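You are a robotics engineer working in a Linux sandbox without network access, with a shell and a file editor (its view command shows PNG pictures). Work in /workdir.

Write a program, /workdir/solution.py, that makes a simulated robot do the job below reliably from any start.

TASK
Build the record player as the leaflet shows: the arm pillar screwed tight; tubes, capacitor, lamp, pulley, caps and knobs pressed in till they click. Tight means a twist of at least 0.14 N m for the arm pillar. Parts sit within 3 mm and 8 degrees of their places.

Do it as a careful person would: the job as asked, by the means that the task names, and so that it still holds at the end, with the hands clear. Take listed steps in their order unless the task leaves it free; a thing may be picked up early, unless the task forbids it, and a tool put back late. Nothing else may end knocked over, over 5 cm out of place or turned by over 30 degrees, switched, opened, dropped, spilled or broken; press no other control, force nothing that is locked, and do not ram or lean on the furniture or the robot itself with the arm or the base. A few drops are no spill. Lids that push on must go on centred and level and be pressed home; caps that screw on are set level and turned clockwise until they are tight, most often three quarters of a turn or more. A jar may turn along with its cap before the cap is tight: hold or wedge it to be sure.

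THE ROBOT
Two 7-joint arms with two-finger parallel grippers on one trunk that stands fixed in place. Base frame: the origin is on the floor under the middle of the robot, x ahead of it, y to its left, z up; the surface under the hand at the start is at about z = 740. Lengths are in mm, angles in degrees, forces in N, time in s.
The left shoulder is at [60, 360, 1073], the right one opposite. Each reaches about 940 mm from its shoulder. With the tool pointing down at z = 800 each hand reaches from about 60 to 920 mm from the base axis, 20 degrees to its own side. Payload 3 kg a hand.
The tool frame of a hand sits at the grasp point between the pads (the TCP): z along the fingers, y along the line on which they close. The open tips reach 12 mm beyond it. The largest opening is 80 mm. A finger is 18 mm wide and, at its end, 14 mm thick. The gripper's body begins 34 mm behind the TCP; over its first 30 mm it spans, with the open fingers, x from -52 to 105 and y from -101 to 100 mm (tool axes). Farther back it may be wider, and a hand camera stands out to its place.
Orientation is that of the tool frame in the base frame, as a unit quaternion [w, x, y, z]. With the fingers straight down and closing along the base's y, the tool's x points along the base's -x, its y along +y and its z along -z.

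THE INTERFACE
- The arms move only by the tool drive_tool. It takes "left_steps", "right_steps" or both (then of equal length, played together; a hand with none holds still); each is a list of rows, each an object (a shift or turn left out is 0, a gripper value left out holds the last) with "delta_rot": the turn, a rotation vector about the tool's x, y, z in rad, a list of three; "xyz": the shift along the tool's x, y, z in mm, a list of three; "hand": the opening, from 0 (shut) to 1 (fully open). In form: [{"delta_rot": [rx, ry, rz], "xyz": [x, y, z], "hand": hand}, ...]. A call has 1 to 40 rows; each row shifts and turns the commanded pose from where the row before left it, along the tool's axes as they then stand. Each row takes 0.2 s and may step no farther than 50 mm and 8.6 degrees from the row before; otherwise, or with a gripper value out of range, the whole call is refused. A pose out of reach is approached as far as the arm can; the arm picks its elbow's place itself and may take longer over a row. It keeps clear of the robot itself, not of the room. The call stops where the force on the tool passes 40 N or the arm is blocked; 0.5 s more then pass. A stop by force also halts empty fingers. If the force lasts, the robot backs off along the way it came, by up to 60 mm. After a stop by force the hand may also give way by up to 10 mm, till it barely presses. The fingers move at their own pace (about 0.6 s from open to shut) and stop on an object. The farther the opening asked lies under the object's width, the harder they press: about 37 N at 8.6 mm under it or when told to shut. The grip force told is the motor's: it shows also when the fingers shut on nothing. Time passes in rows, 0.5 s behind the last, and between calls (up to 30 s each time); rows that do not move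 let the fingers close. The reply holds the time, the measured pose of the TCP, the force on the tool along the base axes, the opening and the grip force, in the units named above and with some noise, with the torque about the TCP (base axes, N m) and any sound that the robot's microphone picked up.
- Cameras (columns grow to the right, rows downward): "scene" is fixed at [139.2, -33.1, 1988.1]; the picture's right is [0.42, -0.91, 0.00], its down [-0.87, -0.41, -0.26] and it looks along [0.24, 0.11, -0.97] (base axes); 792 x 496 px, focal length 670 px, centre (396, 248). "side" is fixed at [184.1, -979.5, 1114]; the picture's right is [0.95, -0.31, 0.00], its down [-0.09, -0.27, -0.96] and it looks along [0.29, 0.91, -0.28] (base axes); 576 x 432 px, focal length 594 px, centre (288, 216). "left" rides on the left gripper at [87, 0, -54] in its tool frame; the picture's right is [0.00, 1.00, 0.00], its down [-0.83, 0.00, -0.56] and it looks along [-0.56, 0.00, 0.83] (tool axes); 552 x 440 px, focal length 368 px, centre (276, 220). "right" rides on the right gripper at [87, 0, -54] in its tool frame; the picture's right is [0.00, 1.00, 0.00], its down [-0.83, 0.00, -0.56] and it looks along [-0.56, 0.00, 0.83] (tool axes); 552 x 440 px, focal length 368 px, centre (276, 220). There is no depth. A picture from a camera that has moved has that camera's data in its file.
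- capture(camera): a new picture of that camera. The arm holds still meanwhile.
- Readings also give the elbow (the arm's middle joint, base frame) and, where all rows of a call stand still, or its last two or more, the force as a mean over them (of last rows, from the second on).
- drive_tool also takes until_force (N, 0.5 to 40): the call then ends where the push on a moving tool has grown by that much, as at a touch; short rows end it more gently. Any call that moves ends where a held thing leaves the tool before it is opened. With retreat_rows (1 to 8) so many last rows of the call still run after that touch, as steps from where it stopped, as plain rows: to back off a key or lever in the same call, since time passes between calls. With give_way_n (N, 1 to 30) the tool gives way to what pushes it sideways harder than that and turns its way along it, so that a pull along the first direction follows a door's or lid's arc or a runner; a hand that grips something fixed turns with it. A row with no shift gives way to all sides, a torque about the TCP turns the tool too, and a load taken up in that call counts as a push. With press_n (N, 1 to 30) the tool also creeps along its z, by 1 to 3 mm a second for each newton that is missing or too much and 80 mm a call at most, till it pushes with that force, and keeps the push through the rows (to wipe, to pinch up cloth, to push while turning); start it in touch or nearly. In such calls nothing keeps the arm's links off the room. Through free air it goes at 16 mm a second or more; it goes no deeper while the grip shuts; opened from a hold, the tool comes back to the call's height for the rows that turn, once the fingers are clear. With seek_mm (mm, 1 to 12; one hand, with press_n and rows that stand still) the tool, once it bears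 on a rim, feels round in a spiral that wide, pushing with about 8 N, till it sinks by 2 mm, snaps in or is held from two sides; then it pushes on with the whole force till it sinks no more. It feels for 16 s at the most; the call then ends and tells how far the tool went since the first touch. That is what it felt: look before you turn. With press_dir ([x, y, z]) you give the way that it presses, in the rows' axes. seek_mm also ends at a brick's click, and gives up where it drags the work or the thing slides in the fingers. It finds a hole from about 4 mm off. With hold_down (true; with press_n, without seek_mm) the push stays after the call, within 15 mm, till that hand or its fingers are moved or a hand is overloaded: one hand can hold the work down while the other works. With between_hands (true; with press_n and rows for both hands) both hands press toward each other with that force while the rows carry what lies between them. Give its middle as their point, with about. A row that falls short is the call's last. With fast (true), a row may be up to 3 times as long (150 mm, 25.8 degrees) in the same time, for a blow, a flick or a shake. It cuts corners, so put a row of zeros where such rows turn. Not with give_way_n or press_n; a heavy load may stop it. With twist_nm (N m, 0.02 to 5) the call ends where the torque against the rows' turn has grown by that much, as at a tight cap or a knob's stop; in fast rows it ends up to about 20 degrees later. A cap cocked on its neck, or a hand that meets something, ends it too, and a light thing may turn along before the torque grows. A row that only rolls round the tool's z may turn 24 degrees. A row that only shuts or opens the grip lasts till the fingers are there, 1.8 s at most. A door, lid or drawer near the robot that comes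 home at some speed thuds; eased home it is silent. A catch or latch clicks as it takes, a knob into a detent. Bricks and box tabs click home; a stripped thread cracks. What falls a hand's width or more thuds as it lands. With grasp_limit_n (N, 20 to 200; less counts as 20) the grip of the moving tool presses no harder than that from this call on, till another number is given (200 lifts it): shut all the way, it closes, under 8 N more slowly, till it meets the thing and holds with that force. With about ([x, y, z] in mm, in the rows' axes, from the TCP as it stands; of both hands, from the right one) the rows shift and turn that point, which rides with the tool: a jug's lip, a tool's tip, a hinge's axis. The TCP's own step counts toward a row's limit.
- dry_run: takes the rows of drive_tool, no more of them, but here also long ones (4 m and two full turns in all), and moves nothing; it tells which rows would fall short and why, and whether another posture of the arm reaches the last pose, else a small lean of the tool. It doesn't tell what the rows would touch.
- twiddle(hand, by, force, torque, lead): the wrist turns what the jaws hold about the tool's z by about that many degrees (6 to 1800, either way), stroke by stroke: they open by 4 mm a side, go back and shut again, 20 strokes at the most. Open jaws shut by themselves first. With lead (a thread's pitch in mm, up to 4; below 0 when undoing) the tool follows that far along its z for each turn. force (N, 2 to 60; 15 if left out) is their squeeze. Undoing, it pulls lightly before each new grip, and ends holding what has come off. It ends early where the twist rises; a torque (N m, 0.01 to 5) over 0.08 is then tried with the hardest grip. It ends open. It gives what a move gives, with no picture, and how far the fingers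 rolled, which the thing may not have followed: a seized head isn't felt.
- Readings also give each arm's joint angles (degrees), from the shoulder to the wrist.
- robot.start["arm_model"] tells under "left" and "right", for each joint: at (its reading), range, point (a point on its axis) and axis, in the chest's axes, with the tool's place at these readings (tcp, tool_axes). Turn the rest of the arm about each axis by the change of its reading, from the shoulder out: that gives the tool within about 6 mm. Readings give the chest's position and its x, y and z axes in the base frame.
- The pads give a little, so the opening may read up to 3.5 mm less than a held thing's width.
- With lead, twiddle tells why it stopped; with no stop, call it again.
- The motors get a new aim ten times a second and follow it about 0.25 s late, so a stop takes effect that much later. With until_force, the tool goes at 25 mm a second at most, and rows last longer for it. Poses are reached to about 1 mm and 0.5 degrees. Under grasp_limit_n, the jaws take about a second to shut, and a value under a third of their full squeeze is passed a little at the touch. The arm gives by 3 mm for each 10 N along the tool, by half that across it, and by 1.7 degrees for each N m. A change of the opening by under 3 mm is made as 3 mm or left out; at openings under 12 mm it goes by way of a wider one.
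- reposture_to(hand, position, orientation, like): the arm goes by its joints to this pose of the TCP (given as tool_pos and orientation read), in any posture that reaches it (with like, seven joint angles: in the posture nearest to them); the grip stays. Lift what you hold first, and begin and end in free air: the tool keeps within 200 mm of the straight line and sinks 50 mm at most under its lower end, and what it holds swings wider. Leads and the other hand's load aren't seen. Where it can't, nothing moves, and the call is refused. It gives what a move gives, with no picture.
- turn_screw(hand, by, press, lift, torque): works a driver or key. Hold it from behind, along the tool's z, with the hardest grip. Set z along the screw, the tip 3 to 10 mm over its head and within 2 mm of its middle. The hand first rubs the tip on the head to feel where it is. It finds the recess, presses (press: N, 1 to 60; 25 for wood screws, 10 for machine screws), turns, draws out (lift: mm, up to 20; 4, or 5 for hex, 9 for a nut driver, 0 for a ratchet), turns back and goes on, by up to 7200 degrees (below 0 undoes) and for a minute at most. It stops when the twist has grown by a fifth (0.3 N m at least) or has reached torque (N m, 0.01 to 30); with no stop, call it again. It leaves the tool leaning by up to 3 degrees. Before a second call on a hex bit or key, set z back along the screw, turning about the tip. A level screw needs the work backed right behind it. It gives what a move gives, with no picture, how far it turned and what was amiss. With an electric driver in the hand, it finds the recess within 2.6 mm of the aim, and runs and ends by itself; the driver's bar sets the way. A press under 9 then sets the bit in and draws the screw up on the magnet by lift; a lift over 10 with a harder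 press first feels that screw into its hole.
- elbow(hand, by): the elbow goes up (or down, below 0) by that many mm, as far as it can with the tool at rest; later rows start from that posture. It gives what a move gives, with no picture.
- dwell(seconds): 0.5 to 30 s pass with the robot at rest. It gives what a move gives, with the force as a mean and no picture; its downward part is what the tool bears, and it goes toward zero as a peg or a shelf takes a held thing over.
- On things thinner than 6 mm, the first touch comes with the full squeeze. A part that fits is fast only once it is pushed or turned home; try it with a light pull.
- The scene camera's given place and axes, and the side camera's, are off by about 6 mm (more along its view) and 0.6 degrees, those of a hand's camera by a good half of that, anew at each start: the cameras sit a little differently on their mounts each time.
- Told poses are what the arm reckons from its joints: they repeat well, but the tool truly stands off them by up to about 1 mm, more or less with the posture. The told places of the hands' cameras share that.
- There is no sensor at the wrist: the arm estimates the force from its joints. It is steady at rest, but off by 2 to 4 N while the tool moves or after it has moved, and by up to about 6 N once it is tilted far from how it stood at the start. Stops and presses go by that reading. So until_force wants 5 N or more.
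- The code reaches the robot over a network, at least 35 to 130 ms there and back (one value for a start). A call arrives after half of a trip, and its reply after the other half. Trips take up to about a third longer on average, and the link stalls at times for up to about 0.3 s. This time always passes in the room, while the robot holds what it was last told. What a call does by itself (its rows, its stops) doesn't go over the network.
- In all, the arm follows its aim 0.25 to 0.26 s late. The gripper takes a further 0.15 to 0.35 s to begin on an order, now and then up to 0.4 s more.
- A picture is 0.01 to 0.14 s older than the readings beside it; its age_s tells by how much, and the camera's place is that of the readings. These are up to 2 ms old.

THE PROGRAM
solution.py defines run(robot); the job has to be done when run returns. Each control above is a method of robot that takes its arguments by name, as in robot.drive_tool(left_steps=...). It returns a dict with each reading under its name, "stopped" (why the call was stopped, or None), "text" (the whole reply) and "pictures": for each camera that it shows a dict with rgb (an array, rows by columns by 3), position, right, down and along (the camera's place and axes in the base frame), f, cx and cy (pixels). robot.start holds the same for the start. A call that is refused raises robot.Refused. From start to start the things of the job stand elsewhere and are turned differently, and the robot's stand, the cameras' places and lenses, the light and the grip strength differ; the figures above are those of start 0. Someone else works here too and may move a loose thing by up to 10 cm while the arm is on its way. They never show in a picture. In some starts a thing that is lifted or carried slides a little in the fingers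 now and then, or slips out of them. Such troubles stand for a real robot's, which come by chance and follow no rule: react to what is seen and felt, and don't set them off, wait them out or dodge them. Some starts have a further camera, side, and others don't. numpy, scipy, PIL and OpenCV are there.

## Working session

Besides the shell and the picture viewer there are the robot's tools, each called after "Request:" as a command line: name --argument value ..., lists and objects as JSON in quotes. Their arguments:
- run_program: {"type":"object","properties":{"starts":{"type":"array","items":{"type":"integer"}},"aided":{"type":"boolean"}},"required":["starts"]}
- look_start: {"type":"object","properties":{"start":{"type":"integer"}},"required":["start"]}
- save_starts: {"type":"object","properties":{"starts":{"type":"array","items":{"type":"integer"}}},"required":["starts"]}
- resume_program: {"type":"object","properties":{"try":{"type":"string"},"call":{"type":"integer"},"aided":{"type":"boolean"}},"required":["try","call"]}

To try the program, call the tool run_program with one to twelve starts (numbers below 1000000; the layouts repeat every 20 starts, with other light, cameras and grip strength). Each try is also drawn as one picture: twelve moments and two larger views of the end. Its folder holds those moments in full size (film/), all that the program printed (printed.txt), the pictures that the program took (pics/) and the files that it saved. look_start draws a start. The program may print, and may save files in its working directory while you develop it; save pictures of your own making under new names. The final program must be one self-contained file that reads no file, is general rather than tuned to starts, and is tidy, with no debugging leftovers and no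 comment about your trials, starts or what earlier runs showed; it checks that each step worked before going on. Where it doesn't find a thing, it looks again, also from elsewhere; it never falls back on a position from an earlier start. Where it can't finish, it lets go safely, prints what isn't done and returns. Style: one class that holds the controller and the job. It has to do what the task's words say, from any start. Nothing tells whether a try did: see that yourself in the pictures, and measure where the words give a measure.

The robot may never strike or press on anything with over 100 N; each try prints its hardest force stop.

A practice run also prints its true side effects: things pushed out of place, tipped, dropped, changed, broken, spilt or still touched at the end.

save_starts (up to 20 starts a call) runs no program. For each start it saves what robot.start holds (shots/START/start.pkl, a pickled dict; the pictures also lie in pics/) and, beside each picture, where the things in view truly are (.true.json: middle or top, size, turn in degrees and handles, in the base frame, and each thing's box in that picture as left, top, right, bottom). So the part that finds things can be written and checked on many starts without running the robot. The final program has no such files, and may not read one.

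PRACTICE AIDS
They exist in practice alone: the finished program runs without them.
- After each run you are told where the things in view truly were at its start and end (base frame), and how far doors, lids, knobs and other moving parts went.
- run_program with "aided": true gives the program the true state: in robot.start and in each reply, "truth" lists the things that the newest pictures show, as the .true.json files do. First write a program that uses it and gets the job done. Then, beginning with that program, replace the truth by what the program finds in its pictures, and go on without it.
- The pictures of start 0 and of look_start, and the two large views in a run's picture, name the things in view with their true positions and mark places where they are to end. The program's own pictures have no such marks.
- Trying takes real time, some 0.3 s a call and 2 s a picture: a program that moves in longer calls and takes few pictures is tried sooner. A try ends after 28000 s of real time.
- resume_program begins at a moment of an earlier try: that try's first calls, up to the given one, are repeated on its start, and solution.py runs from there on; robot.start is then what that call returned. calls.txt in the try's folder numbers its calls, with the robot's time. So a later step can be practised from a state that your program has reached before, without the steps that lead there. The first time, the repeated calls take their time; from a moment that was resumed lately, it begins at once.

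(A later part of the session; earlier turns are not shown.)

```bash
cd /workdir; grep -vE "down |press |at grasp|found |after|seat 0" runs/020_start0/log.txt | cut -c1-190 | head -190
```

```text
[34 121 152s] stock 16 missing []
[34 121 152s] PLAN bearing left 2.38 pitch 45.0 [ 0.  0. 17.] 21.8 [8. 8.] seat
[35 126 190s] recheck bearing 0.45 0.69 [0.7 1.2 0. ] -30.0 2
[36 129 196s] recheck bearing 0.51 0.65 [-0.8 -0.6  0. ] -30.0 2
[36 142 211s] grip 20.6 21.8 [-0.7  1.1  3.4]
[37 148 219s] slide bearing 0.79 0.03 [ 0.5 -0.4 -2.3] 20.6
[38 151 222s] slide bearing 0.77 0.03 [ 0.5 -0.5 -2.3] 20.6
[41 184 272s] inspect bearing 0.58 0.86 h 0.51 aside 0.56 askew 0.89 [57.2 57.5 30.1 19.5 18.8 15.  11.7 12.  11.6  5.5  5.1  4.3  4.3  3.7  3.8  3.7  3.5  3.7  4.   4.4]
[41 184 272s] PLAN pulley left 3.42 pitch 30.0 [ 0.  0. 18.] 15.8 [8. 8.] seat
[42 189 285s] recheck pulley 0.6 0.79 [-0.1  0.6  0. ] 0.0 1
[43 192 291s] recheck pulley 0.51 0.73 [ 0.5 -0.2  0. ] -80.0 2
[43 205 306s] grip 14.8 15.8 [ 0.5 -1.9  3.5]
[44 213 317s] slide pulley 0.77 0.0 [ 0.   0.1 -0.5] 14.8
[45 216 323s] slide pulley 0.71 0.0 [ 0.   0.1 -0.1] 14.8
[46 236 352s] PLAN idler wheel left 4.64 pitch 25.0 [-2.5  0.  16. ] 41.2 [8. 8.] seat
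[47 243 367s] recheck idler wheel 0.76 0.9 [-0.1  0.1  0. ] 0.0 1
[48 246 374s] recheck idler wheel 0.78 0.9 [-0.2  0.3  0. ] 0.0 1
[48 253 384s] grip 40.0 41.2 [ 1.2 -0.7  2.4]
[49 260 394s] slide idler wheel 0.9 0.0 [-0.3 -0.5 -1.3] 40.0
[50 263 400s] slide idler wheel 0.89 0.0 [-0.2 -0.4 -1.2] 40.0
[53 289 431s] inspect idler wheel 0.44 0.88 h 0.97 aside 0.44 askew 2.56 [43.8 44.  21.1  9.4  8.3  6.3  4.8]
[53 289 431s] PLAN platter left 1.11 pitch 10.0 [ 0.  0. 33.] 38 [8. 8.] seat
[54 294 441s] recheck platter 0.91 1.0 [0.5 0.2 0. ] -0.0 1
[55 297 448s] recheck platter 0.13 0.19 [0.2 3.  0. ] 0.0 1
[55 297 448s] TROUBLE platter the platter isn't where it was
[57 304 458s] stock 2 missing []
[57 304 458s] PLAN platter left 1.22 pitch 10.0 [ 0.  0. 33.] 38 [8. 8.] seat
[58 308 468s] recheck platter 0.91 1.0 [0.4 0.4 0. ] -0.0 1
[59 311 476s] recheck platter 0.17 0.98 [-0.4  0.1  0. ] -0.0 1
[59 324 493s] grip 37.9 38 [-2.4 -0.6  5. ]
[60 330 502s] slide platter 0.97 0.0 [ 0.3 -0.3 -0.2] 37.9
[61 333 507s] slide platter 0.97 0.0 [ 0.3 -0.2 -0.2] 37.9
[64 358 545s] inspect platter 0.38 0.95 h 0.15 aside 0.66 askew 0.22 [37.7 37.7 37.7 21.4 14.5 14.6 12.9 13.3 12.  12.2 11.7 10.9 11.  10.4  9.8  9.9  9.8  9.3  9.1]
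[64 358 545s] PLAN spindle cap left 3.04 pitch 20.0 [ 0.  0. 17.] 31.8 [8. 8.] seat
[65 364 564s] recheck spindle cap 0.76 0.84 [-0.1  0.1  0. ] -0.0 1
[66 367 570s] recheck spindle cap 0.73 0.83 [0.2 0.  0. ] -0.0 1
[66 380 585s] grip 30.4 31.8 [0.7 0.  1.9]
[67 386 592s] slide spindle cap 0.79 0.0 [-0.1  0.1  0.4] 30.4
[68 389 599s] slide spindle cap 0.85 0.0 [ 0.5 -0.4 -1. ] 30.4
[69 402 620s] PLAN capacitor right 3.01 pitch -50.0 [-2.5  0.  24.5] 31.6 [8. 8.] seat
[70 407 630s] recheck capacitor 0.5 0.57 [ 0.6 -0.2  0. ] -0.28 2
[71 410 638s] recheck capacitor 0.59 0.66 [-1.6  0.6  0. ] 0.5 1
[71 423 653s] grip 30.9 31.6 [-3.1 -0.3 -0.3]
[72 431 664s] slide capacitor 0.6 0.15 [-2.9  3.5  1.5] 30.9
[72 431 664s] TROUBLE capacitor the capacitor has slid in the fingers
[72 431 664s] TROUBLE capacitor there is no clear way for the arm
[73 436 675s] slide capacitor 0.65 0.03 [ 0.3  0.5 -7.4] 30.9
[75 450 701s] stock 2 missing []
[75 450 701s] PLAN capacitor right 3.69 pitch -45.0 [-2.5  0.  27. ] 31.6 [8. 8.] seat
[76 455 710s] recheck capacitor 0.5 0.57 [-0.3 -0.6  0. ] 0.43 2
[77 458 717s] recheck capacitor 0.58 0.67 [0.  0.1 0. ] -0.18 1
[77 471 733s] grip 31.3 31.6 [-3.  -0.7  1.8]
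[78 478 743s] slide capacitor 0.69 0.11 [-8.3  3.   0.8] 31.1
[78 478 743s] TROUBLE capacitor the capacitor has slid in the fingers
[79 483 752s] slide capacitor 0.67 0.05 [-0.1 -0.2 -5.2] 31.1
[81 496 777s] stock 2 missing []
[81 496 777s] PLAN capacitor left 3.72 pitch -50.0 [-2.5  0.  24.5] 31.6 [8. 8.] seat
[82 500 784s] recheck capacitor 0.46 0.52 [ 0.6 -1.6  0. ] -0.01 2
[83 503 791s] recheck capacitor 0.52 0.61 [1.  2.2 0. ] 0.12 2
[83 516 807s] grip 30.9 31.6 [ 2.6 -0.5  5. ]
[84 525 822s] slide capacitor 0.64 0.07 [-3.6  3.  -0.6] 30.9
[85 528 828s] slide capacitor 0.65 0.04 [ 1.2 -1.1  0.4] 30.9
[85 538 851s]    ! drive_tool stopped in row 1 (left hand): it sank and bears again, or is held from two sides; the commanded pose is now the measured one ['press_n', 'press_dir', 'seek_mm']
[86 546 863s] PLAN tube left 3.82 pitch -50.0 [-2.5  0.  41. ] 26.6 [8. 8.] seat
[87 554 893s] recheck tube 0.54 0.61 [-0.1 -0.2  0. ] 0.58 3
[88 557 902s] recheck tube 0.51 0.59 [0.6 0.  0. ] 0.31 2
[88 566 916s] grip 25.8 26.6 [2.  0.1 3. ]
[89 573 927s] slide tube 0.73 0.0 [0.2 0.3 0.5] 25.8
[90 576 934s] slide tube 0.69 0.02 [-1.  -1.2  0.4] 25.8
[91 595 962s] PLAN tube left 23.24 pitch -58.0 [-8.  -3.  36.5] 73.0 [3.5 3.5] relay
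[92 601 980s] recheck tube 0.52 0.67 [ 0.5 -0.5  0. ] 0.4 2
[93 604 992s] recheck tube 0.48 0.62 [-0.5 -0.1  0. ] 2.47 2
[93 617 1012s] grip 72.1 73.0 [1.1 1.4 3.6]
[93 627 1033s] PLAN tube left 3.09 pitch -50.0 [-2.5  0.  41. ] 26.6 [8. 8.] seat
[94 631 1040s] recheck tube 0.63 0.71 [ 0.5 -1.4  0. ] 0.3 1
[95 634 1047s] recheck tube 0.58 0.67 [-0.6  0.1  0. ] 0.38 1
[95 647 1063s] grip 25.8 26.6 [0.2 0.9 1.9]
[96 654 1073s] slide tube 0.76 0.0 [-0.2 -0.2  0.5] 25.8
[97 657 1080s] slide tube 0.72 0.0 [-0.3 -0.4  0.5] 25.8
[98 675 1105s] PLAN lamp left 25.83 pitch -75.0 [-8.  -0.  11.6] 23.2 [8. 8.] relay
[99 682 1121s] recheck lamp 0.68 0.81 [ 0.7 -0.2  0. ] 0.07 1
[100 685 1128s] recheck lamp 0.69 0.8 [ 0.4 -0.1  0. ] 0.25 1
[100 698 1143s] grip 23.1 23.2 [-0.4  1.9  2.9]
[100 710 1167s] PLAN lamp left 11.7 pitch -40.0 [-7.   0.  19.6] 18 [8. 8.] seat
[101 714 1186s] recheck lamp 0.56 0.73 [ 0.5 -3.3  0. ] -0.01 1
[102 717 1193s] recheck lamp 0.63 0.76 [0.2 0.1 0. ] -0.14 1
[102 730 1208s] grip 16.3 18 [-0.5  0.8  1.8]
[103 739 1221s] slide lamp 0.81 0.0 [1.  0.6 0. ] 16.3
[104 742 1228s] slide lamp 0.78 0.0 [-1.  -0.6  0.5] 16.3
[107 764 1253s] inspect lamp 0.52 0.91 h 1.47 aside 0.37 askew 0.34 [51.9 51.4 51.1]
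[108 781 1280s] top [0.3 0.6 0.8]
[108 786 1289s] PLAN transformer left 2.16 pitch 5.0 [ 0.   0.  20.5] 34 [8. 8.] seat
[109 792 1303s] recheck transformer 0.69 0.78 [ 1.  -0.1  0. ] 0.53 1
[110 795 1310s] recheck transformer 0.67 0.78 [-0.   0.1  0. ] 0.03 1
[110 808 1325s] grip 34.0 34 [0.  1.  3.2]
[111 814 1333s] slide transformer 0.76 0.01 [-0.  -1.3 -1.5] 34.0
[112 817 1340s] slide transformer 0.76 0.02 [ 0.  -1.4 -1.4] 34.0
[115 840 1367s] inspect transformer 0.46 0.73 h 0.26 aside 0.47 askew 1.16 [45.7 46.  30.7]
[115 840 1367s] PLAN speed knob left 2.86 pitch 25.0 [ 0.  0. 18.] 27.0 [8. 6.] seat
[116 845 1381s] recheck speed knob 0.71 0.84 [0.7 0.3 0. ] 0.0 1
[117 848 1387s] recheck speed knob 0.66 0.75 [ 0.4 -0.1  0. ] 0.0 1
[117 861 1402s] grip 25.7 27.0 [-0.1  0.5  2.2]
[118 867 1410s] slide speed knob 0.77 0.0 [-0.6  0.4  1. ] 25.7
[119 870 1416s] slide speed knob 0.69 0.0 [ 0.2 -0.1  0.2] 25.7
[120 890 1446s] PLAN control knob left 1.49 pitch 10.0 [ 0.  0. 17.] 23.1 [8. 8.] seat
[121 895 1458s] recheck control knob 0.75 0.92 [ 1.  -0.4  0. ] -0.0 1
[122 898 1464s] recheck control knob 0.76 0.84 [0.  0.2 0. ] -0.0 1
[122 911 1479s] grip 21.8 23.1 [-0.1  1.2  2.4]
[123 917 1485s] slide control knob 0.58 0.0 [ 0.7 -0.6 -0.8] 21.8
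[124 920 1492s] slide control knob 0.56 0.01 [-1.5  1.3  1.2] 21.8
[125 939 1518s] PLAN control knob right 2.3 pitch 5.0 [ 0.  0. 16.] 23.1 [8. 8.] seat
[126 945 1531s] recheck control knob 0.79 0.91 [ 0.1 -0.4  0. ] 0.0 1
[127 948 1538s] recheck control knob 0.84 0.92 [ 0.4 -0.1  0. ] 0.0 1
[127 961 1552s] grip 21.9 23.1 [-1.1 -0.7  0.2]
[128 966 1559s] slide control knob 0.6 0.0 [ 0.4  0.5 -0.5] 21.9
[129 969 1566s] slide control knob 0.55 0.0 [ 0.4  0.5 -0.5] 21.9
[130 988 1593s] PLAN arm pillar right 4.01 pitch -45.0 [-5.   0.  17.5] 26.8 [8. 8.] seat
[131 993 1603s] recheck arm pillar 0.6 0.7 [-0.4 -0.5  0. ] -0.2 1
[132 996 1610s] recheck arm pillar 0.58 0.67 [-0.2  0.1  0. ] 0.54 1
[132 1009 1625s] grip 25.8 26.8 [ 3.3 -0.3 -0.5]
[133 1016 1636s] slide arm pillar 0.66 0.0 [ 0.3 -0.2 -0.2] 25.8
[134 1019 1642s] slide arm pillar 0.7 0.0 [-1.2  0.7 -0.6] 25.8
[137 1046 1675s] inspect arm pillar 0.29 0.52 h 4.51 aside 0.26 askew 1.76 [24.4 28.6 28.9 21.  17.5 16.5]
[137 1046 1675s] TROUBLE arm pillar the arm pillar isn't on its seat
[139 1052 1682s] stock 2 missing []
[139 1052 1682s] PLAN arm pillar left 0.78 pitch 5.0 [ 0.  0. 30.] 26.8 [8. 8.] seat
[140 1058 1696s] recheck arm pillar 0.32 0.5 [ 0.2 -0.4  0. ] 0.0 1
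[141 1061 1702s] recheck arm pillar 0.36 0.55 [ 0.2 -0.5  0. ] 0.0 2
[141 1074 1718s] grip 26.5 26.8 [-2.4 -1.   2. ]
[142 1079 1723s] slide arm pillar 0.62 0.14 [-1.2  3.2  3.8] 26.5
[142 1079 1723s] TROUBLE arm pillar the arm pillar has slid in the fingers
[143 1084 1730s] slide arm pillar 0.67 0.0 [-0.3  0.8 -0.8] 26.5
[145 1099 1758s] stock 2 missing []
[145 1099 1758s] PLAN arm pillar left 1.59 pitch 20.0 [ 0.  0. 30.] 26.8 [8. 8.] seat
[146 1104 1768s] recheck arm pillar 0.7 0.75 [-0.6  0.2  0. ] -0.0 1
[147 1107 1775s] recheck arm pillar 0.59 0.65 [0.2 0.  0. ] 0.0 1
[147 1120 1790s] grip 26.2 26.8 [-0.6 -0.4  2.8]
[148 1126 1798s] slide arm pillar 0.57 0.0 [-0.1  0.1 -0.1] 26.2
[149 1129 1805s] slide arm pillar 0.51 0.06 [ 4.8 -5.8 -7.3] 26.2
[152 1154 1836s] inspect arm pillar 0.4 0.65 h 3.78 aside 0.63 askew 1.32 [36.5 39.7 40.1 29.3 25.1 24.1]
[153 1171 1924s]     twiddle [-0.6 -0.5 -5.4] F [ 0.4 -0.5  3.2] w 40.6 fingers rolled: 900.0 strokes: 7
[153 1172 1950s]     twiddle [-0.2 -0.4 -6. ] F [-0.3  0.9  1.7] w 41.7 fingers rolled: 164.0 strokes: 4 stopped: the twist at the wrist rose to the torque asked for
[155 1181 1960s] inspect arm pillar 0.43 0.69 h 0.31 aside 0.62 askew 1.29 [42.2 42.9 30.  25.6 22.1 23.1]
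[155 1181 1960s] PLAN arm rest right 1.72 pitch 20.0 [ 0.  0. 32.] 14 [8. 8.] seat
[156 1187 1973s] recheck arm rest 0.69 0.81 [0.2 0.9 0. ] -0.31 1
[157 1190 1980s] recheck arm rest 0.63 0.8 [0.6 0.1 0. ] -0.16 1
[157 1203 1994s] grip 13.9 14 [-2.4 -0.1  1.4]
[158 1208 2002s] slide arm rest 0.84 0.0 [-0.   0.9 -1.1] 13.9
[159 1211 2009s] slide arm rest 0.74 0.0 [-0.   0.5 -0.6] 13.9
[162 1235 2039s] inspect arm rest 0.26 0.74 h 0.52 aside 0.03 askew 1.5 [25.7 26.1 13.8 13.7]
[162 1235 2039s] PLAN tone arm right 2.41 pitch 5.0 [  0. -30.  14.] 12 [8. 8.] seat
[163 1239 2056s] recheck tone arm 0.79 0.91 [ 0.6 -0.5  0. ] 0.03 1
[164 1242 2063s] recheck tone arm 0.82 0.9 [0.1 0.1 0. ] 0.0 1
[164 1255 2077s] grip 11.1 12 [-0.6 -0.2  0.9]
[165 1261 2086s] slide tone arm 0.66 0.0 [-1.2 -0.   1.1] 11.1
[166 1264 2092s] slide tone arm 0.68 0.0 [-0.7 -0.   0.9] 11.1
[169 1289 2124s] inspect tone arm 0.41 0.55 h 1.29 aside 1.11 askew 1.43 [40.5 40.1 40.6 16.6 13.3 14.1 13.  13.1 14.2]
[169 1289 2124s] PLAN counterweight right 0.98 pitch 5.0 [ 0.  0. 14.] 24 [8. 8.] seat
[170 1293 2132s] recheck counterweight 0.72 0.88 [-0.2 -0.   0. ] -0.0 1
[171 1296 2138s] recheck counterweight 0.83 0.93 [ 0.4 -0.1  0. ] -0.0 1
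[171 1309 2152s] grip 23.0 24 [-1.5 -0.1  1.5]
[172 1314 2160s] slide counterweight 0.76 0.0 [ 0.5  0.4 -0.5] 23.0
[173 1317 2166s] slide counterweight 0.72 0.01 [ 0.2  0.1 -0.1] 23.0
[176 1341 2196s] inspect counterweight 0.42 0.66 h 2.33 aside 1.31 askew 1.29 [42.4 42.2 41.4 33.4 18.  18.2 17.6 12.4]
[177 1358 2222s] top [ 0.  -0.3 -0. ]
[179 1369 2236s] inspect counterweight 0.63 0.82 h 1.86 aside 1.24 askew 1.04 [63.  62.6 62.4 26.7 20.4 22.6 24.1 14.8]
[179 1369 2236s] TROUBLE counterweight the counterweight isn't on its seat
[181 1376 2245s] stock 2 missing []
[181 1376 2245s] PLAN counterweight right 0.66 pitch 5.0 [ 0.  0. 12.] 24 [8. 8.] seat
[182 1382 2257s] recheck counterweight 0.52 0.72 [-0.1 -0.7  0. ] -0.24 1
[183 1385 2264s] recheck counterweight 0.53 0.74 [0.4 0.1 0. ] 0.25 3
[183 1398 2279s] grip 21.8 24 [-0.8 -1.1  0.7]
[184 1403 2284s] slide counterweight 0.84 0.0 [-0.3 -0.   0.3] 21.8
[185 1406 2290s] slide counterweight 0.76 0.01 [ 1.  -0.  -0.7] 21.8
[188 1432 2324s] inspect counterweight 0.47 0.72 h 2.45 aside 0.58 askew 1.13 [46.2 46.6 45.1 22.7 14.8 18.3 16.9 11.9]
[189 1449 2351s] top [ 0.5 -0.5 -1.2]
[191 1460 2365s] inspect counterweight 0.64 0.82 h 1.89 aside 0.58 askew 0.98 [63.5 63.1 63.8 28.6 23.5 20.5 20.3 13. ]
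[191 1460 2365s] TROUBLE counterweight the counterweight isn't on its seat
[193 1467 2374s] stock 2 missing []
[193 1467 2374s] PLAN counterweight left 0.58 pitch 5.0 [ 0.  0. 10.] 24 [8. 8.] seat
[194 1471 2382s] recheck counterweight 0.57 0.74 [ 0.3 -0.3  0. ] 0.0 1
[195 1474 2389s] recheck counterweight 0.6 0.87 [0.4 0.1 0. ] -0.15 1
[195 1487 2403s] grip 21.8 24 [1.7 1.9 2.7]
[196 1492 2408s] slide counterweight 0.77 0.01 [ 0.9 -0.  -0.8] 21.8
[197 1495 2414s] slide counterweight 0.85 0.02 [ 1.3  0.  -1. ] 21.8
[200 1522 2451s] inspect counterweight 0.67 0.87 h 1.94 aside 0.91 askew 2.37 [66.9 66.3 65.4 29.9 24.1 24.5 24.  13.4]
[201 1539 2476s] top [ 0.8 -0.1 -0.7]
[203 1551 2493s] inspect counterweight 0.43 0.67 h 2.34 aside 0.79 askew 1.33 [41.9 42.5 42.2 22.6 17.3 20.3 20.7 11.1]
[203 1551 2493s] TROUBLE counterweight the counterweight isn't on its seat
[205 1558 2502s] stock 2 missing []
```

```bash
cd /workdir && wc -l src/*.py && cat src/00_head.py src/10_models.py src/12_robot.py
```

```text
    87 src/00_head.py
   111 src/10_models.py
    63 src/12_robot.py
   200 src/20_vision.py
   272 src/30_find.py
   271 src/40_arms.py
   137 src/45_look.py
   228 src/50_plan.py
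   302 src/60_handle.py
    99 src/70_job.py
     4 src/99_run.py
  1774 total
"""Builds the record player of the leaflet with two arms and their hand cameras.

Every thing is modelled by a few rods and boxes. The same models serve to find the things in
pictures (by fitting their edges) and to choose grasps and paths that touch nothing else.
Lengths are in mm; angles are in degrees unless they are joint angles or rotation vectors.
"""
import math
from collections import Counter
from copy import copy
from functools import cache
from types import SimpleNamespace as Record

import cv2
import numpy as np
from scipy import ndimage
from scipy.optimize import least_squares
from scipy.spatial.transform import Rotation

UP = np.array([0.0, 0.0, 1.0])
TOOL_DOWN = np.diag([-1.0, 1.0, -1.0])

# Colours as they look from above in neutral light.
WHITE = (225, 225, 225)
GREY = (105, 105, 100)
BEIGE = (205, 188, 150)
CREAM = (191, 184, 155)
PAPER = (190, 180, 165)
WINE = (135, 55, 55)
SOCKET = (62, 46, 44)
FOIL = (190, 190, 190)
STEEL = (150, 152, 148)
GLASS = (106, 110, 106)
BLACK = (42, 42, 41)
COAL = (54, 54, 54)
SLATE = (66, 67, 69)
MAT = (53, 60, 63)
BRASS = (152, 122, 48)
COPPER = (135, 88, 52)
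COIL = (138, 103, 52)
BROWN = (98, 71, 56)
RED = (152, 57, 56)
BLUE = (66, 92, 145)
GREEN = (66, 128, 78)


def rod(z0, z1, radius, colour, top_radius=None, hole=0.0, at=(0.0, 0.0)):
    """An upright cylinder or cone, possibly bored."""
    top_radius = radius if top_radius is None else top_radius
    at, widest = np.array(at, float), max(radius, top_radius)
    return Record(round=True, z0=z0, z1=z1, r0=radius, r1=top_radius, hole=hole, at=at,
                  low=np.r_[at - widest, z0], high=np.r_[at + widest, z1], colour=np.log(colour))


def cap(radius, height, bevel, bore, colour):
    """A cylinder with a bevelled top, bored from below."""
    return [rod(0, height - bevel, radius, colour, hole=bore), rod(height - bevel, height, radius, colour, radius - 0.75 * bevel)]


def box(xs, ys, zs, colour):
    low, high = np.array([xs, ys, zs], float).T
    return Record(round=False, low=low, high=high, colour=np.log(colour))


def fence(at, inner, wall, height, colour):
    """Four walls round a rectangular seat of the given inner half sizes."""
    (x, y), (a, b) = at, inner
    return [box((x - a - wall, x + a + wall), sorted((y + s * b, y + s * (b + wall))), (0, height), colour)
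            for s in (-1, 1)] + \
           [box(sorted((x + s * a, x + s * (a + wall))), (y - b, y + b), (0, height), colour) for s in (-1, 1)]


def turn(axis, degrees):
    return Rotation.from_euler(axis, degrees, degrees=True).as_matrix()


def spin(vector):
    return Rotation.from_rotvec(vector).as_matrix()


def rotvec(matrix):
    return Rotation.from_matrix(matrix).as_rotvec()


def unit(vector):
    return vector / np.maximum(np.linalg.norm(vector, axis=-1, keepdims=True), 1e-9)


DECK_HALF = (121.0, 166.0)
DECK_HEIGHT = 62.0
PIN = (150, 148, 140)


def pin(at, radius, height, foot=0.0):
    """A steel pin with a tapered tip."""
    return [rod(foot, height - 4, radius, PIN, at=at), rod(height - 4, height, radius, PIN, 0.6 * radius, at=at)]


# The chassis, about the middle of its top: x to its back, y to its left.
DECK = [
    box((-121, 121), (-166, 166), (-0.3, 0), BEIGE), box((-121, 121), (-166, 166), (-DECK_HEIGHT, -0.3), WINE),
    rod(0, 8, 15.3, SOCKET, hole=10, at=(96.5, 140.4)), rod(0, 8, 15.3, SOCKET, hole=10, at=(96.5, 90.3)),
    rod(0, 7, 17.8, SOCKET, hole=12.6, at=(96.5, 36.1)), rod(0, 6, 11.8, SOCKET, hole=6.8, at=(36.2, -60.1)),
    *fence((92.2, -28), (17.9, 21), 2.4, 6.4, PIN), *fence((-50, -122.1), (7.9, 7.9), 3.2, 10, SOCKET),
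    *pin((-23.9, 68), 4, 57.5), *pin((-3.05, 28.3), 2.5, 15), rod(0, 3.6, 7, PIN, at=(-23.9, 7.5)),
    *pin((-23.9, 7.5), 2.9, 20.3, 3.6), *pin((-10, -60.1), 3, 14.5), *pin((-56, -60.1), 3, 14.5),
    *pin((-100.1, -60.1), 3, 14.5), rod(0, 14.3, 3.4, PIN, at=(62.6, -121.9))]

# The leaflet's board, about the middle of its lower edge, with z up along it.
LEAFLET_HALF = 211.0
LEAFLET_LEAN = 31.0
LEAFLET = [box((0, 2), (-LEAFLET_HALF, LEAFLET_HALF), (0, 305), PAPER)]

# Beyond the table's ends and back, where nothing is looked at, the arms don't go.
SURROUNDINGS = [box((480, 1500), (-1500, 1500), (-800, 1200), GREY),
                *[box((-1000, 1500), sorted((740 * side, 1500 * side)), (-800, 1200), GREY) for side in (-1, 1)]]

# Costs by which grasps are chosen: of one that only does for shifting a part, and of laying a part down on the way.
SHAKY, RELAY = 6.0, 5.0


def grip(width, z0, z1, at=(0.0, 0.0), yaws=(0,), cost=0.0):
    """An upright stretch of a part that the pads can hold, and the headings from which they can."""
    return [Record(width=width, z0=z0, z1=z1, at=np.r_[at, 0.0], yaw=yaw, cost=cost) for yaw in yaws]


def kind(shape, keys, grips=None, lies=None, symmetry=0):
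    """A kind of part, about the middle of its underside as it is to stand.

    keys: colour, place and radius of its most telling patches. lies: tilt and height of the origin
    if it comes lying on its side. symmetry: how many ways round it looks alike (0: it is round).
    """
    grips = grips or grip(2 * shape[0].r0, shape[0].z0, shape[0].z1)
    return Record(shape=shape, keys=keys, grips=grips, lies=lies, symmetry=symmetry)


KINDS = {
    "platter": kind([rod(0, 19, 87.5, STEEL), rod(19, 19.2, 85.5, MAT), rod(19, 39.7, 19, STEEL, hole=4.5),
                     *[rod(19.2, 19.3, 30.2 + 9.6 * k, STEEL, hole=27.8 + 9.6 * k) for k in range(6)]],
                    [(STEEL, (0, 0, 35), 18)], grip(38, 20, 39)),
    "tone arm": kind([box((-6, 6), (-130, -10), (0, 10.5), CREAM), rod(0, 11, 12, CREAM, hole=3.5),
                      box((-6, 6), (10, 49), (0, 6.5), CREAM), *pin((0, 40), 3, 26, 6.5),
                      box((-10.8, 10.8), (-168, -131), (0, 13.3), CREAM), box((-5, 5), (-163, -139.5), (13.3, 14), BRASS)],
                     [(BRASS, (0, -151, 14), 6)],
                     grip(12, 0, 10.5, (0, -30), (90, 270)) + grip(6, 8, 22, (0, 40), range(0, 360, 20), SHAKY), symmetry=1),
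    "transformer": kind([box((-19.9, 19.9), (-16.9, 16.9), (0, 4), STEEL), box((-19.9, 19.9), (-7.9, 7.9), (4, 39.5), SLATE),
                         box((-10.1, 10.1), (-16.5, 16.5), (6, 32.1), COIL)], [(SLATE, (0, 0, 30), 14)],
                        grip(39.8, 6, 39, yaws=[90]) + grip(34, 8, 30, cost=0.5), symmetry=2),
    "capacitor": kind([rod(0, 3, 10, COAL, 11.7), rod(3, 10, 11.7, COAL), rod(10, 55.2, 15.8, BLUE), rod(55.2, 57.2, 13.4, FOIL)],
                      [(BLUE, (0, 0, 33), 17)], grip(31.6, 12, 54), (90, 16.0)),
    "idler wheel": kind([rod(0, 10, 20.6, BLACK, hole=14.1), rod(0, 10.1, 14.1, STEEL, hole=3.5)], [(STEEL, (0, 0, 10), 12)]),
    "tube": kind([rod(0, 9.8, 8.9, GREY), rod(9.8, 25.6, 15.2, COAL), rod(25.6, 61, 13.1, GLASS), rod(61, 73, 13.1, GLASS, 6)],
                 [(COAL, (0, 0, 18), 11), (GLASS, (0, 0, 50), 14)], grip(26.6, 26, 59) + grip(30.4, 10, 25.5), (94, 17.3)),
    "arm pillar": kind([rod(0, 34.8, 13.4, STEEL), *pin((0, 0), 2.85, 59.7, 34.8)], [(STEEL, (0, 0, 18), 13)], lies=(90, 13.3)),
    "spindle cap": kind(cap(15.9, 15.9, 1.7, 4.6, RED), [(RED, (0, 0, 10), 15)]),
    "speed knob": kind(cap(13.5, 17.8, 2.3, 3.6, BROWN), [(BROWN, (0, 0, 12), 13)]),
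    "control knob": kind(cap(11.55, 18.5, 2.4, 3.6, CREAM), [(CREAM, (0, 0, 15), 11)]),
    "bearing": kind([rod(0, 20.9, 10.9, COPPER, hole=4.8)], [(COPPER, (0, 0, 14), 11)]),
    "pivot cap": kind(cap(10.65, 17, 1.5, 3.5, BRASS), [(BRASS, (0, 0, 11), 11)]),
    "pulley": kind(cap(7.9, 17.8, 1.3, 3.1, BRASS), [(BRASS, (0, 0, 11), 8)]),
    "lamp": kind([rod(0, 2.5, 4.6, STEEL, 6.1), rod(2.5, 6.6, 6.1, STEEL), rod(6.6, 15.3, 9, STEEL),
                  rod(15.3, 20.7, 7.8, GREEN, 6.8), rod(20.7, 23.2, 6.8, GREEN, 3.7)],
                 [(GREEN, (0, 0, 19), 5)], grip(18, 6.6, 15.3), (90, 9.0)),
    "arm rest": kind([box((-6.75, 6.75), (-6.75, 6.75), (0, 31.8), COAL), box((-13, 13), (-7, 7), (31.8, 35), COAL),
                      box((9, 13), (-7, 7), (35, 43.8), COAL), box((-13, -9), (-7, 7), (35, 43.8), COAL)],
                     [(COAL, (0, 0, 28), 11)], grip(14, 12, 35) + grip(26, 32, 43.5, yaws=[90], cost=0.5), symmetry=2),
    "counterweight": kind([rod(0, 14.3, 12, SLATE, hole=3.5)], [(COAL, (0, 0, 9), 11)]),
}


def step(name, place, entry, yaw=0.0, clicks=False, screws=False, on="chassis", short=0.0):
    """Where a part ends on the thing that carries it, and the height at which it first meets its pin or socket.

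    short: how far above its place the fingers have to let it go, for want of room.
    """
    return Record(name=name, place=np.array(place, float), lead=entry - place[2], yaw=yaw,
                  clicks=clicks, screws=screws, on=on, short=short)


# The leaflet's steps, in their order.
STEPS = [
    step("bearing", (-23.9, 68, 0), 57.5), step("pulley", (-3.05, 28.3, 0), 15, clicks=True),
    step("idler wheel", (-23.9, 7.5, 3.6), 20.3),
    step("platter", (-23.9, 68, 5), 57.5),
    step("spindle cap", (-23.9, 68, 45), 57.5, clicks=True),
    step("capacitor", (96.5, 36.1, 0), 7, clicks=True), step("tube", (96.5, 90.3, 0), 8, clicks=True),
    step("tube", (96.5, 140.4, 0), 8, clicks=True),
    step("lamp", (36.2, -60.1, 0), 6, clicks=True, short=3.0), step("transformer", (92.2, -28, 0), 6.4, 90),
    step("speed knob", (-10, -60.1, 0), 14.5, clicks=True), step("control knob", (-56, -60.1, 0), 14.5, clicks=True),
    step("control knob", (-100.1, -60.1, 0), 14.5, clicks=True),
    step("arm pillar", (62.6, -121.9, 0), 14.3, screws=True), step("arm rest", (-50, -122.1, 0), 10, 90),
    step("tone arm", (62.6, -121.9, 36), 60, -90),
    step("counterweight", (0, 40, 6.5), 26, on="tone arm"), step("pivot cap", (62.6, -121.9, 47), 60, clicks=True)]

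# The pitch of the pillar's thread, and the twist (N m) to which it is tightened: safely above the 0.14 asked for.
THREAD, TWIST = 1.25, 0.25

# How well a picture has to agree with a part to be sure of it, and to think that it may be there.
SURE, DOUBTFUL = 0.4, 0.32
def mirrored(opening, pieces):
    """Boxes on both fingers; their y counts outward from the pad's face."""
    return [box(xs, sorted(side * (opening / 2 + y) for y in ys), zs, colour) for xs, ys, zs, colour in pieces for side in (-1, 1)]


# A finger as the hand's camera sees it (pad, plate and slanting stem), and the room that it takes.
STEM = [((-9, 9), (8.2, 18), (-11, -6.8), WHITE), ((-9.5, 9.5), (10, 22), (-17, -11), WHITE),
        ((-10.5, 10.5), (12, 26), (-36, -17), WHITE)]
FINGER_SEEN = [((-7.5, 9.1), (-0.4, 9.3), (-6.5, 9.05), BLACK), ((-7, 9), (9.3, 14.4), (-6.8, 9.05), WHITE)] + STEM
TIP = 12.0
FINGERTIP = [((-9, 9), (0, 14.5), (-6.8, TIP), BLACK)]

# The gripper's body, the box on its back, the camera with its stalk, and the wrist.
HAND = [box((-17.5, 17.5), (-103, 103), (-60, -34), STEEL), box((-31, 31), (-103, 103), (-104, -60), STEEL),
        box((-52, -28), (-17, 17), (-82, -46.5), STEEL), box((84, 95), (-14, 14), (-56, -50), BLACK),
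        box((74, 100), (-14, 14), (-62, -56), BLACK), box((74, 107), (-14, 14), (-81, -63), BLACK),
        box((30, 76), (-10, 10), (-95, -66), BLACK),
        rod(-175, -104, 46, STEEL), box((-25, 25), (40, 93), (-155, -113), STEEL)]

# Balls round the arm: the joint whose point they hang on, whose axis they lie along, how far, and their radii.
ARM_BALLS = [(6, 6, 90, 52), (6, 6, 125, 52), (4, 5, 0, 62), (4, 5, 55, 58), (4, 5, -55, 58),
             (4, 4, 90, 85), (4, 4, 180, 80), (4, 4, 270, 72), (3, 3, 0, 100)]

NEAT_POSTURE = np.radians([0, 20, 0, 110, 0, 55, 0])

# How high the hand waits above a grasp for its first and second look, and the room beside each pad.
HOVER, NEAR = 85.0, 30.0
GAP = 3.0

# The cost of passing anything with less than a margin beside and a height above it: margin, height, cost.
FINGER_ROOM = [(1, 0.7, np.inf), (2, 0.7, 2.5), (3, 1.2, 0.8), (5, 0.7, 0.6), (8, 0.7, 0.3)]
HAND_ROOM = [(2, 2.0, np.inf), (3, 3.0, 1.5), (5, 5.0, 1.0), (8, 8.0, 0.6), (12, 12.0, 0.3)]

# Steps of a row (mm) for going where something might stand, and for meeting what does.
CAUTIOUS, GENTLE = 2.4, 1.0

# How many times a step is begun before it is given up.
TRIES = 14


class Trouble(Exception):
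    """A step didn't go as planned."""


class RecordPlayerBuilder:
    def __init__(self, robot):
        self.robot, self.heard = robot, ""
        self.arms = [self.read_arm("left", 1), self.read_arm("right", -1)]
        self.absorb(robot.start)
        for arm in self.arms:
            arm.camera = self.read_camera(arm)
            arm.rest = self.postures(arm, np.array([[340.0, 470.0 * arm.sign, 1120.0]]), turn("y", 10)[None] @ TOOL_DOWN)[0][0]
        self.columns = [Record(shape=[rod(-400, 90, 100, STEEL)], p=arm.points[0], R=np.eye(3)) for arm in self.arms]
        self.table = 740.0
        self.deck = self.leaflet = None
        self.surroundings, self.loose, self.built = [], [], []
        self.attempt, self.failures, self.doubts = None, [], []
        self.hand_skin = self.skin(HAND, 6.0)

    def things(self, but=None):
        known = [self.deck, self.leaflet] + self.loose + self.built
        return [thing for thing in known if thing is not None and thing is not but]
```

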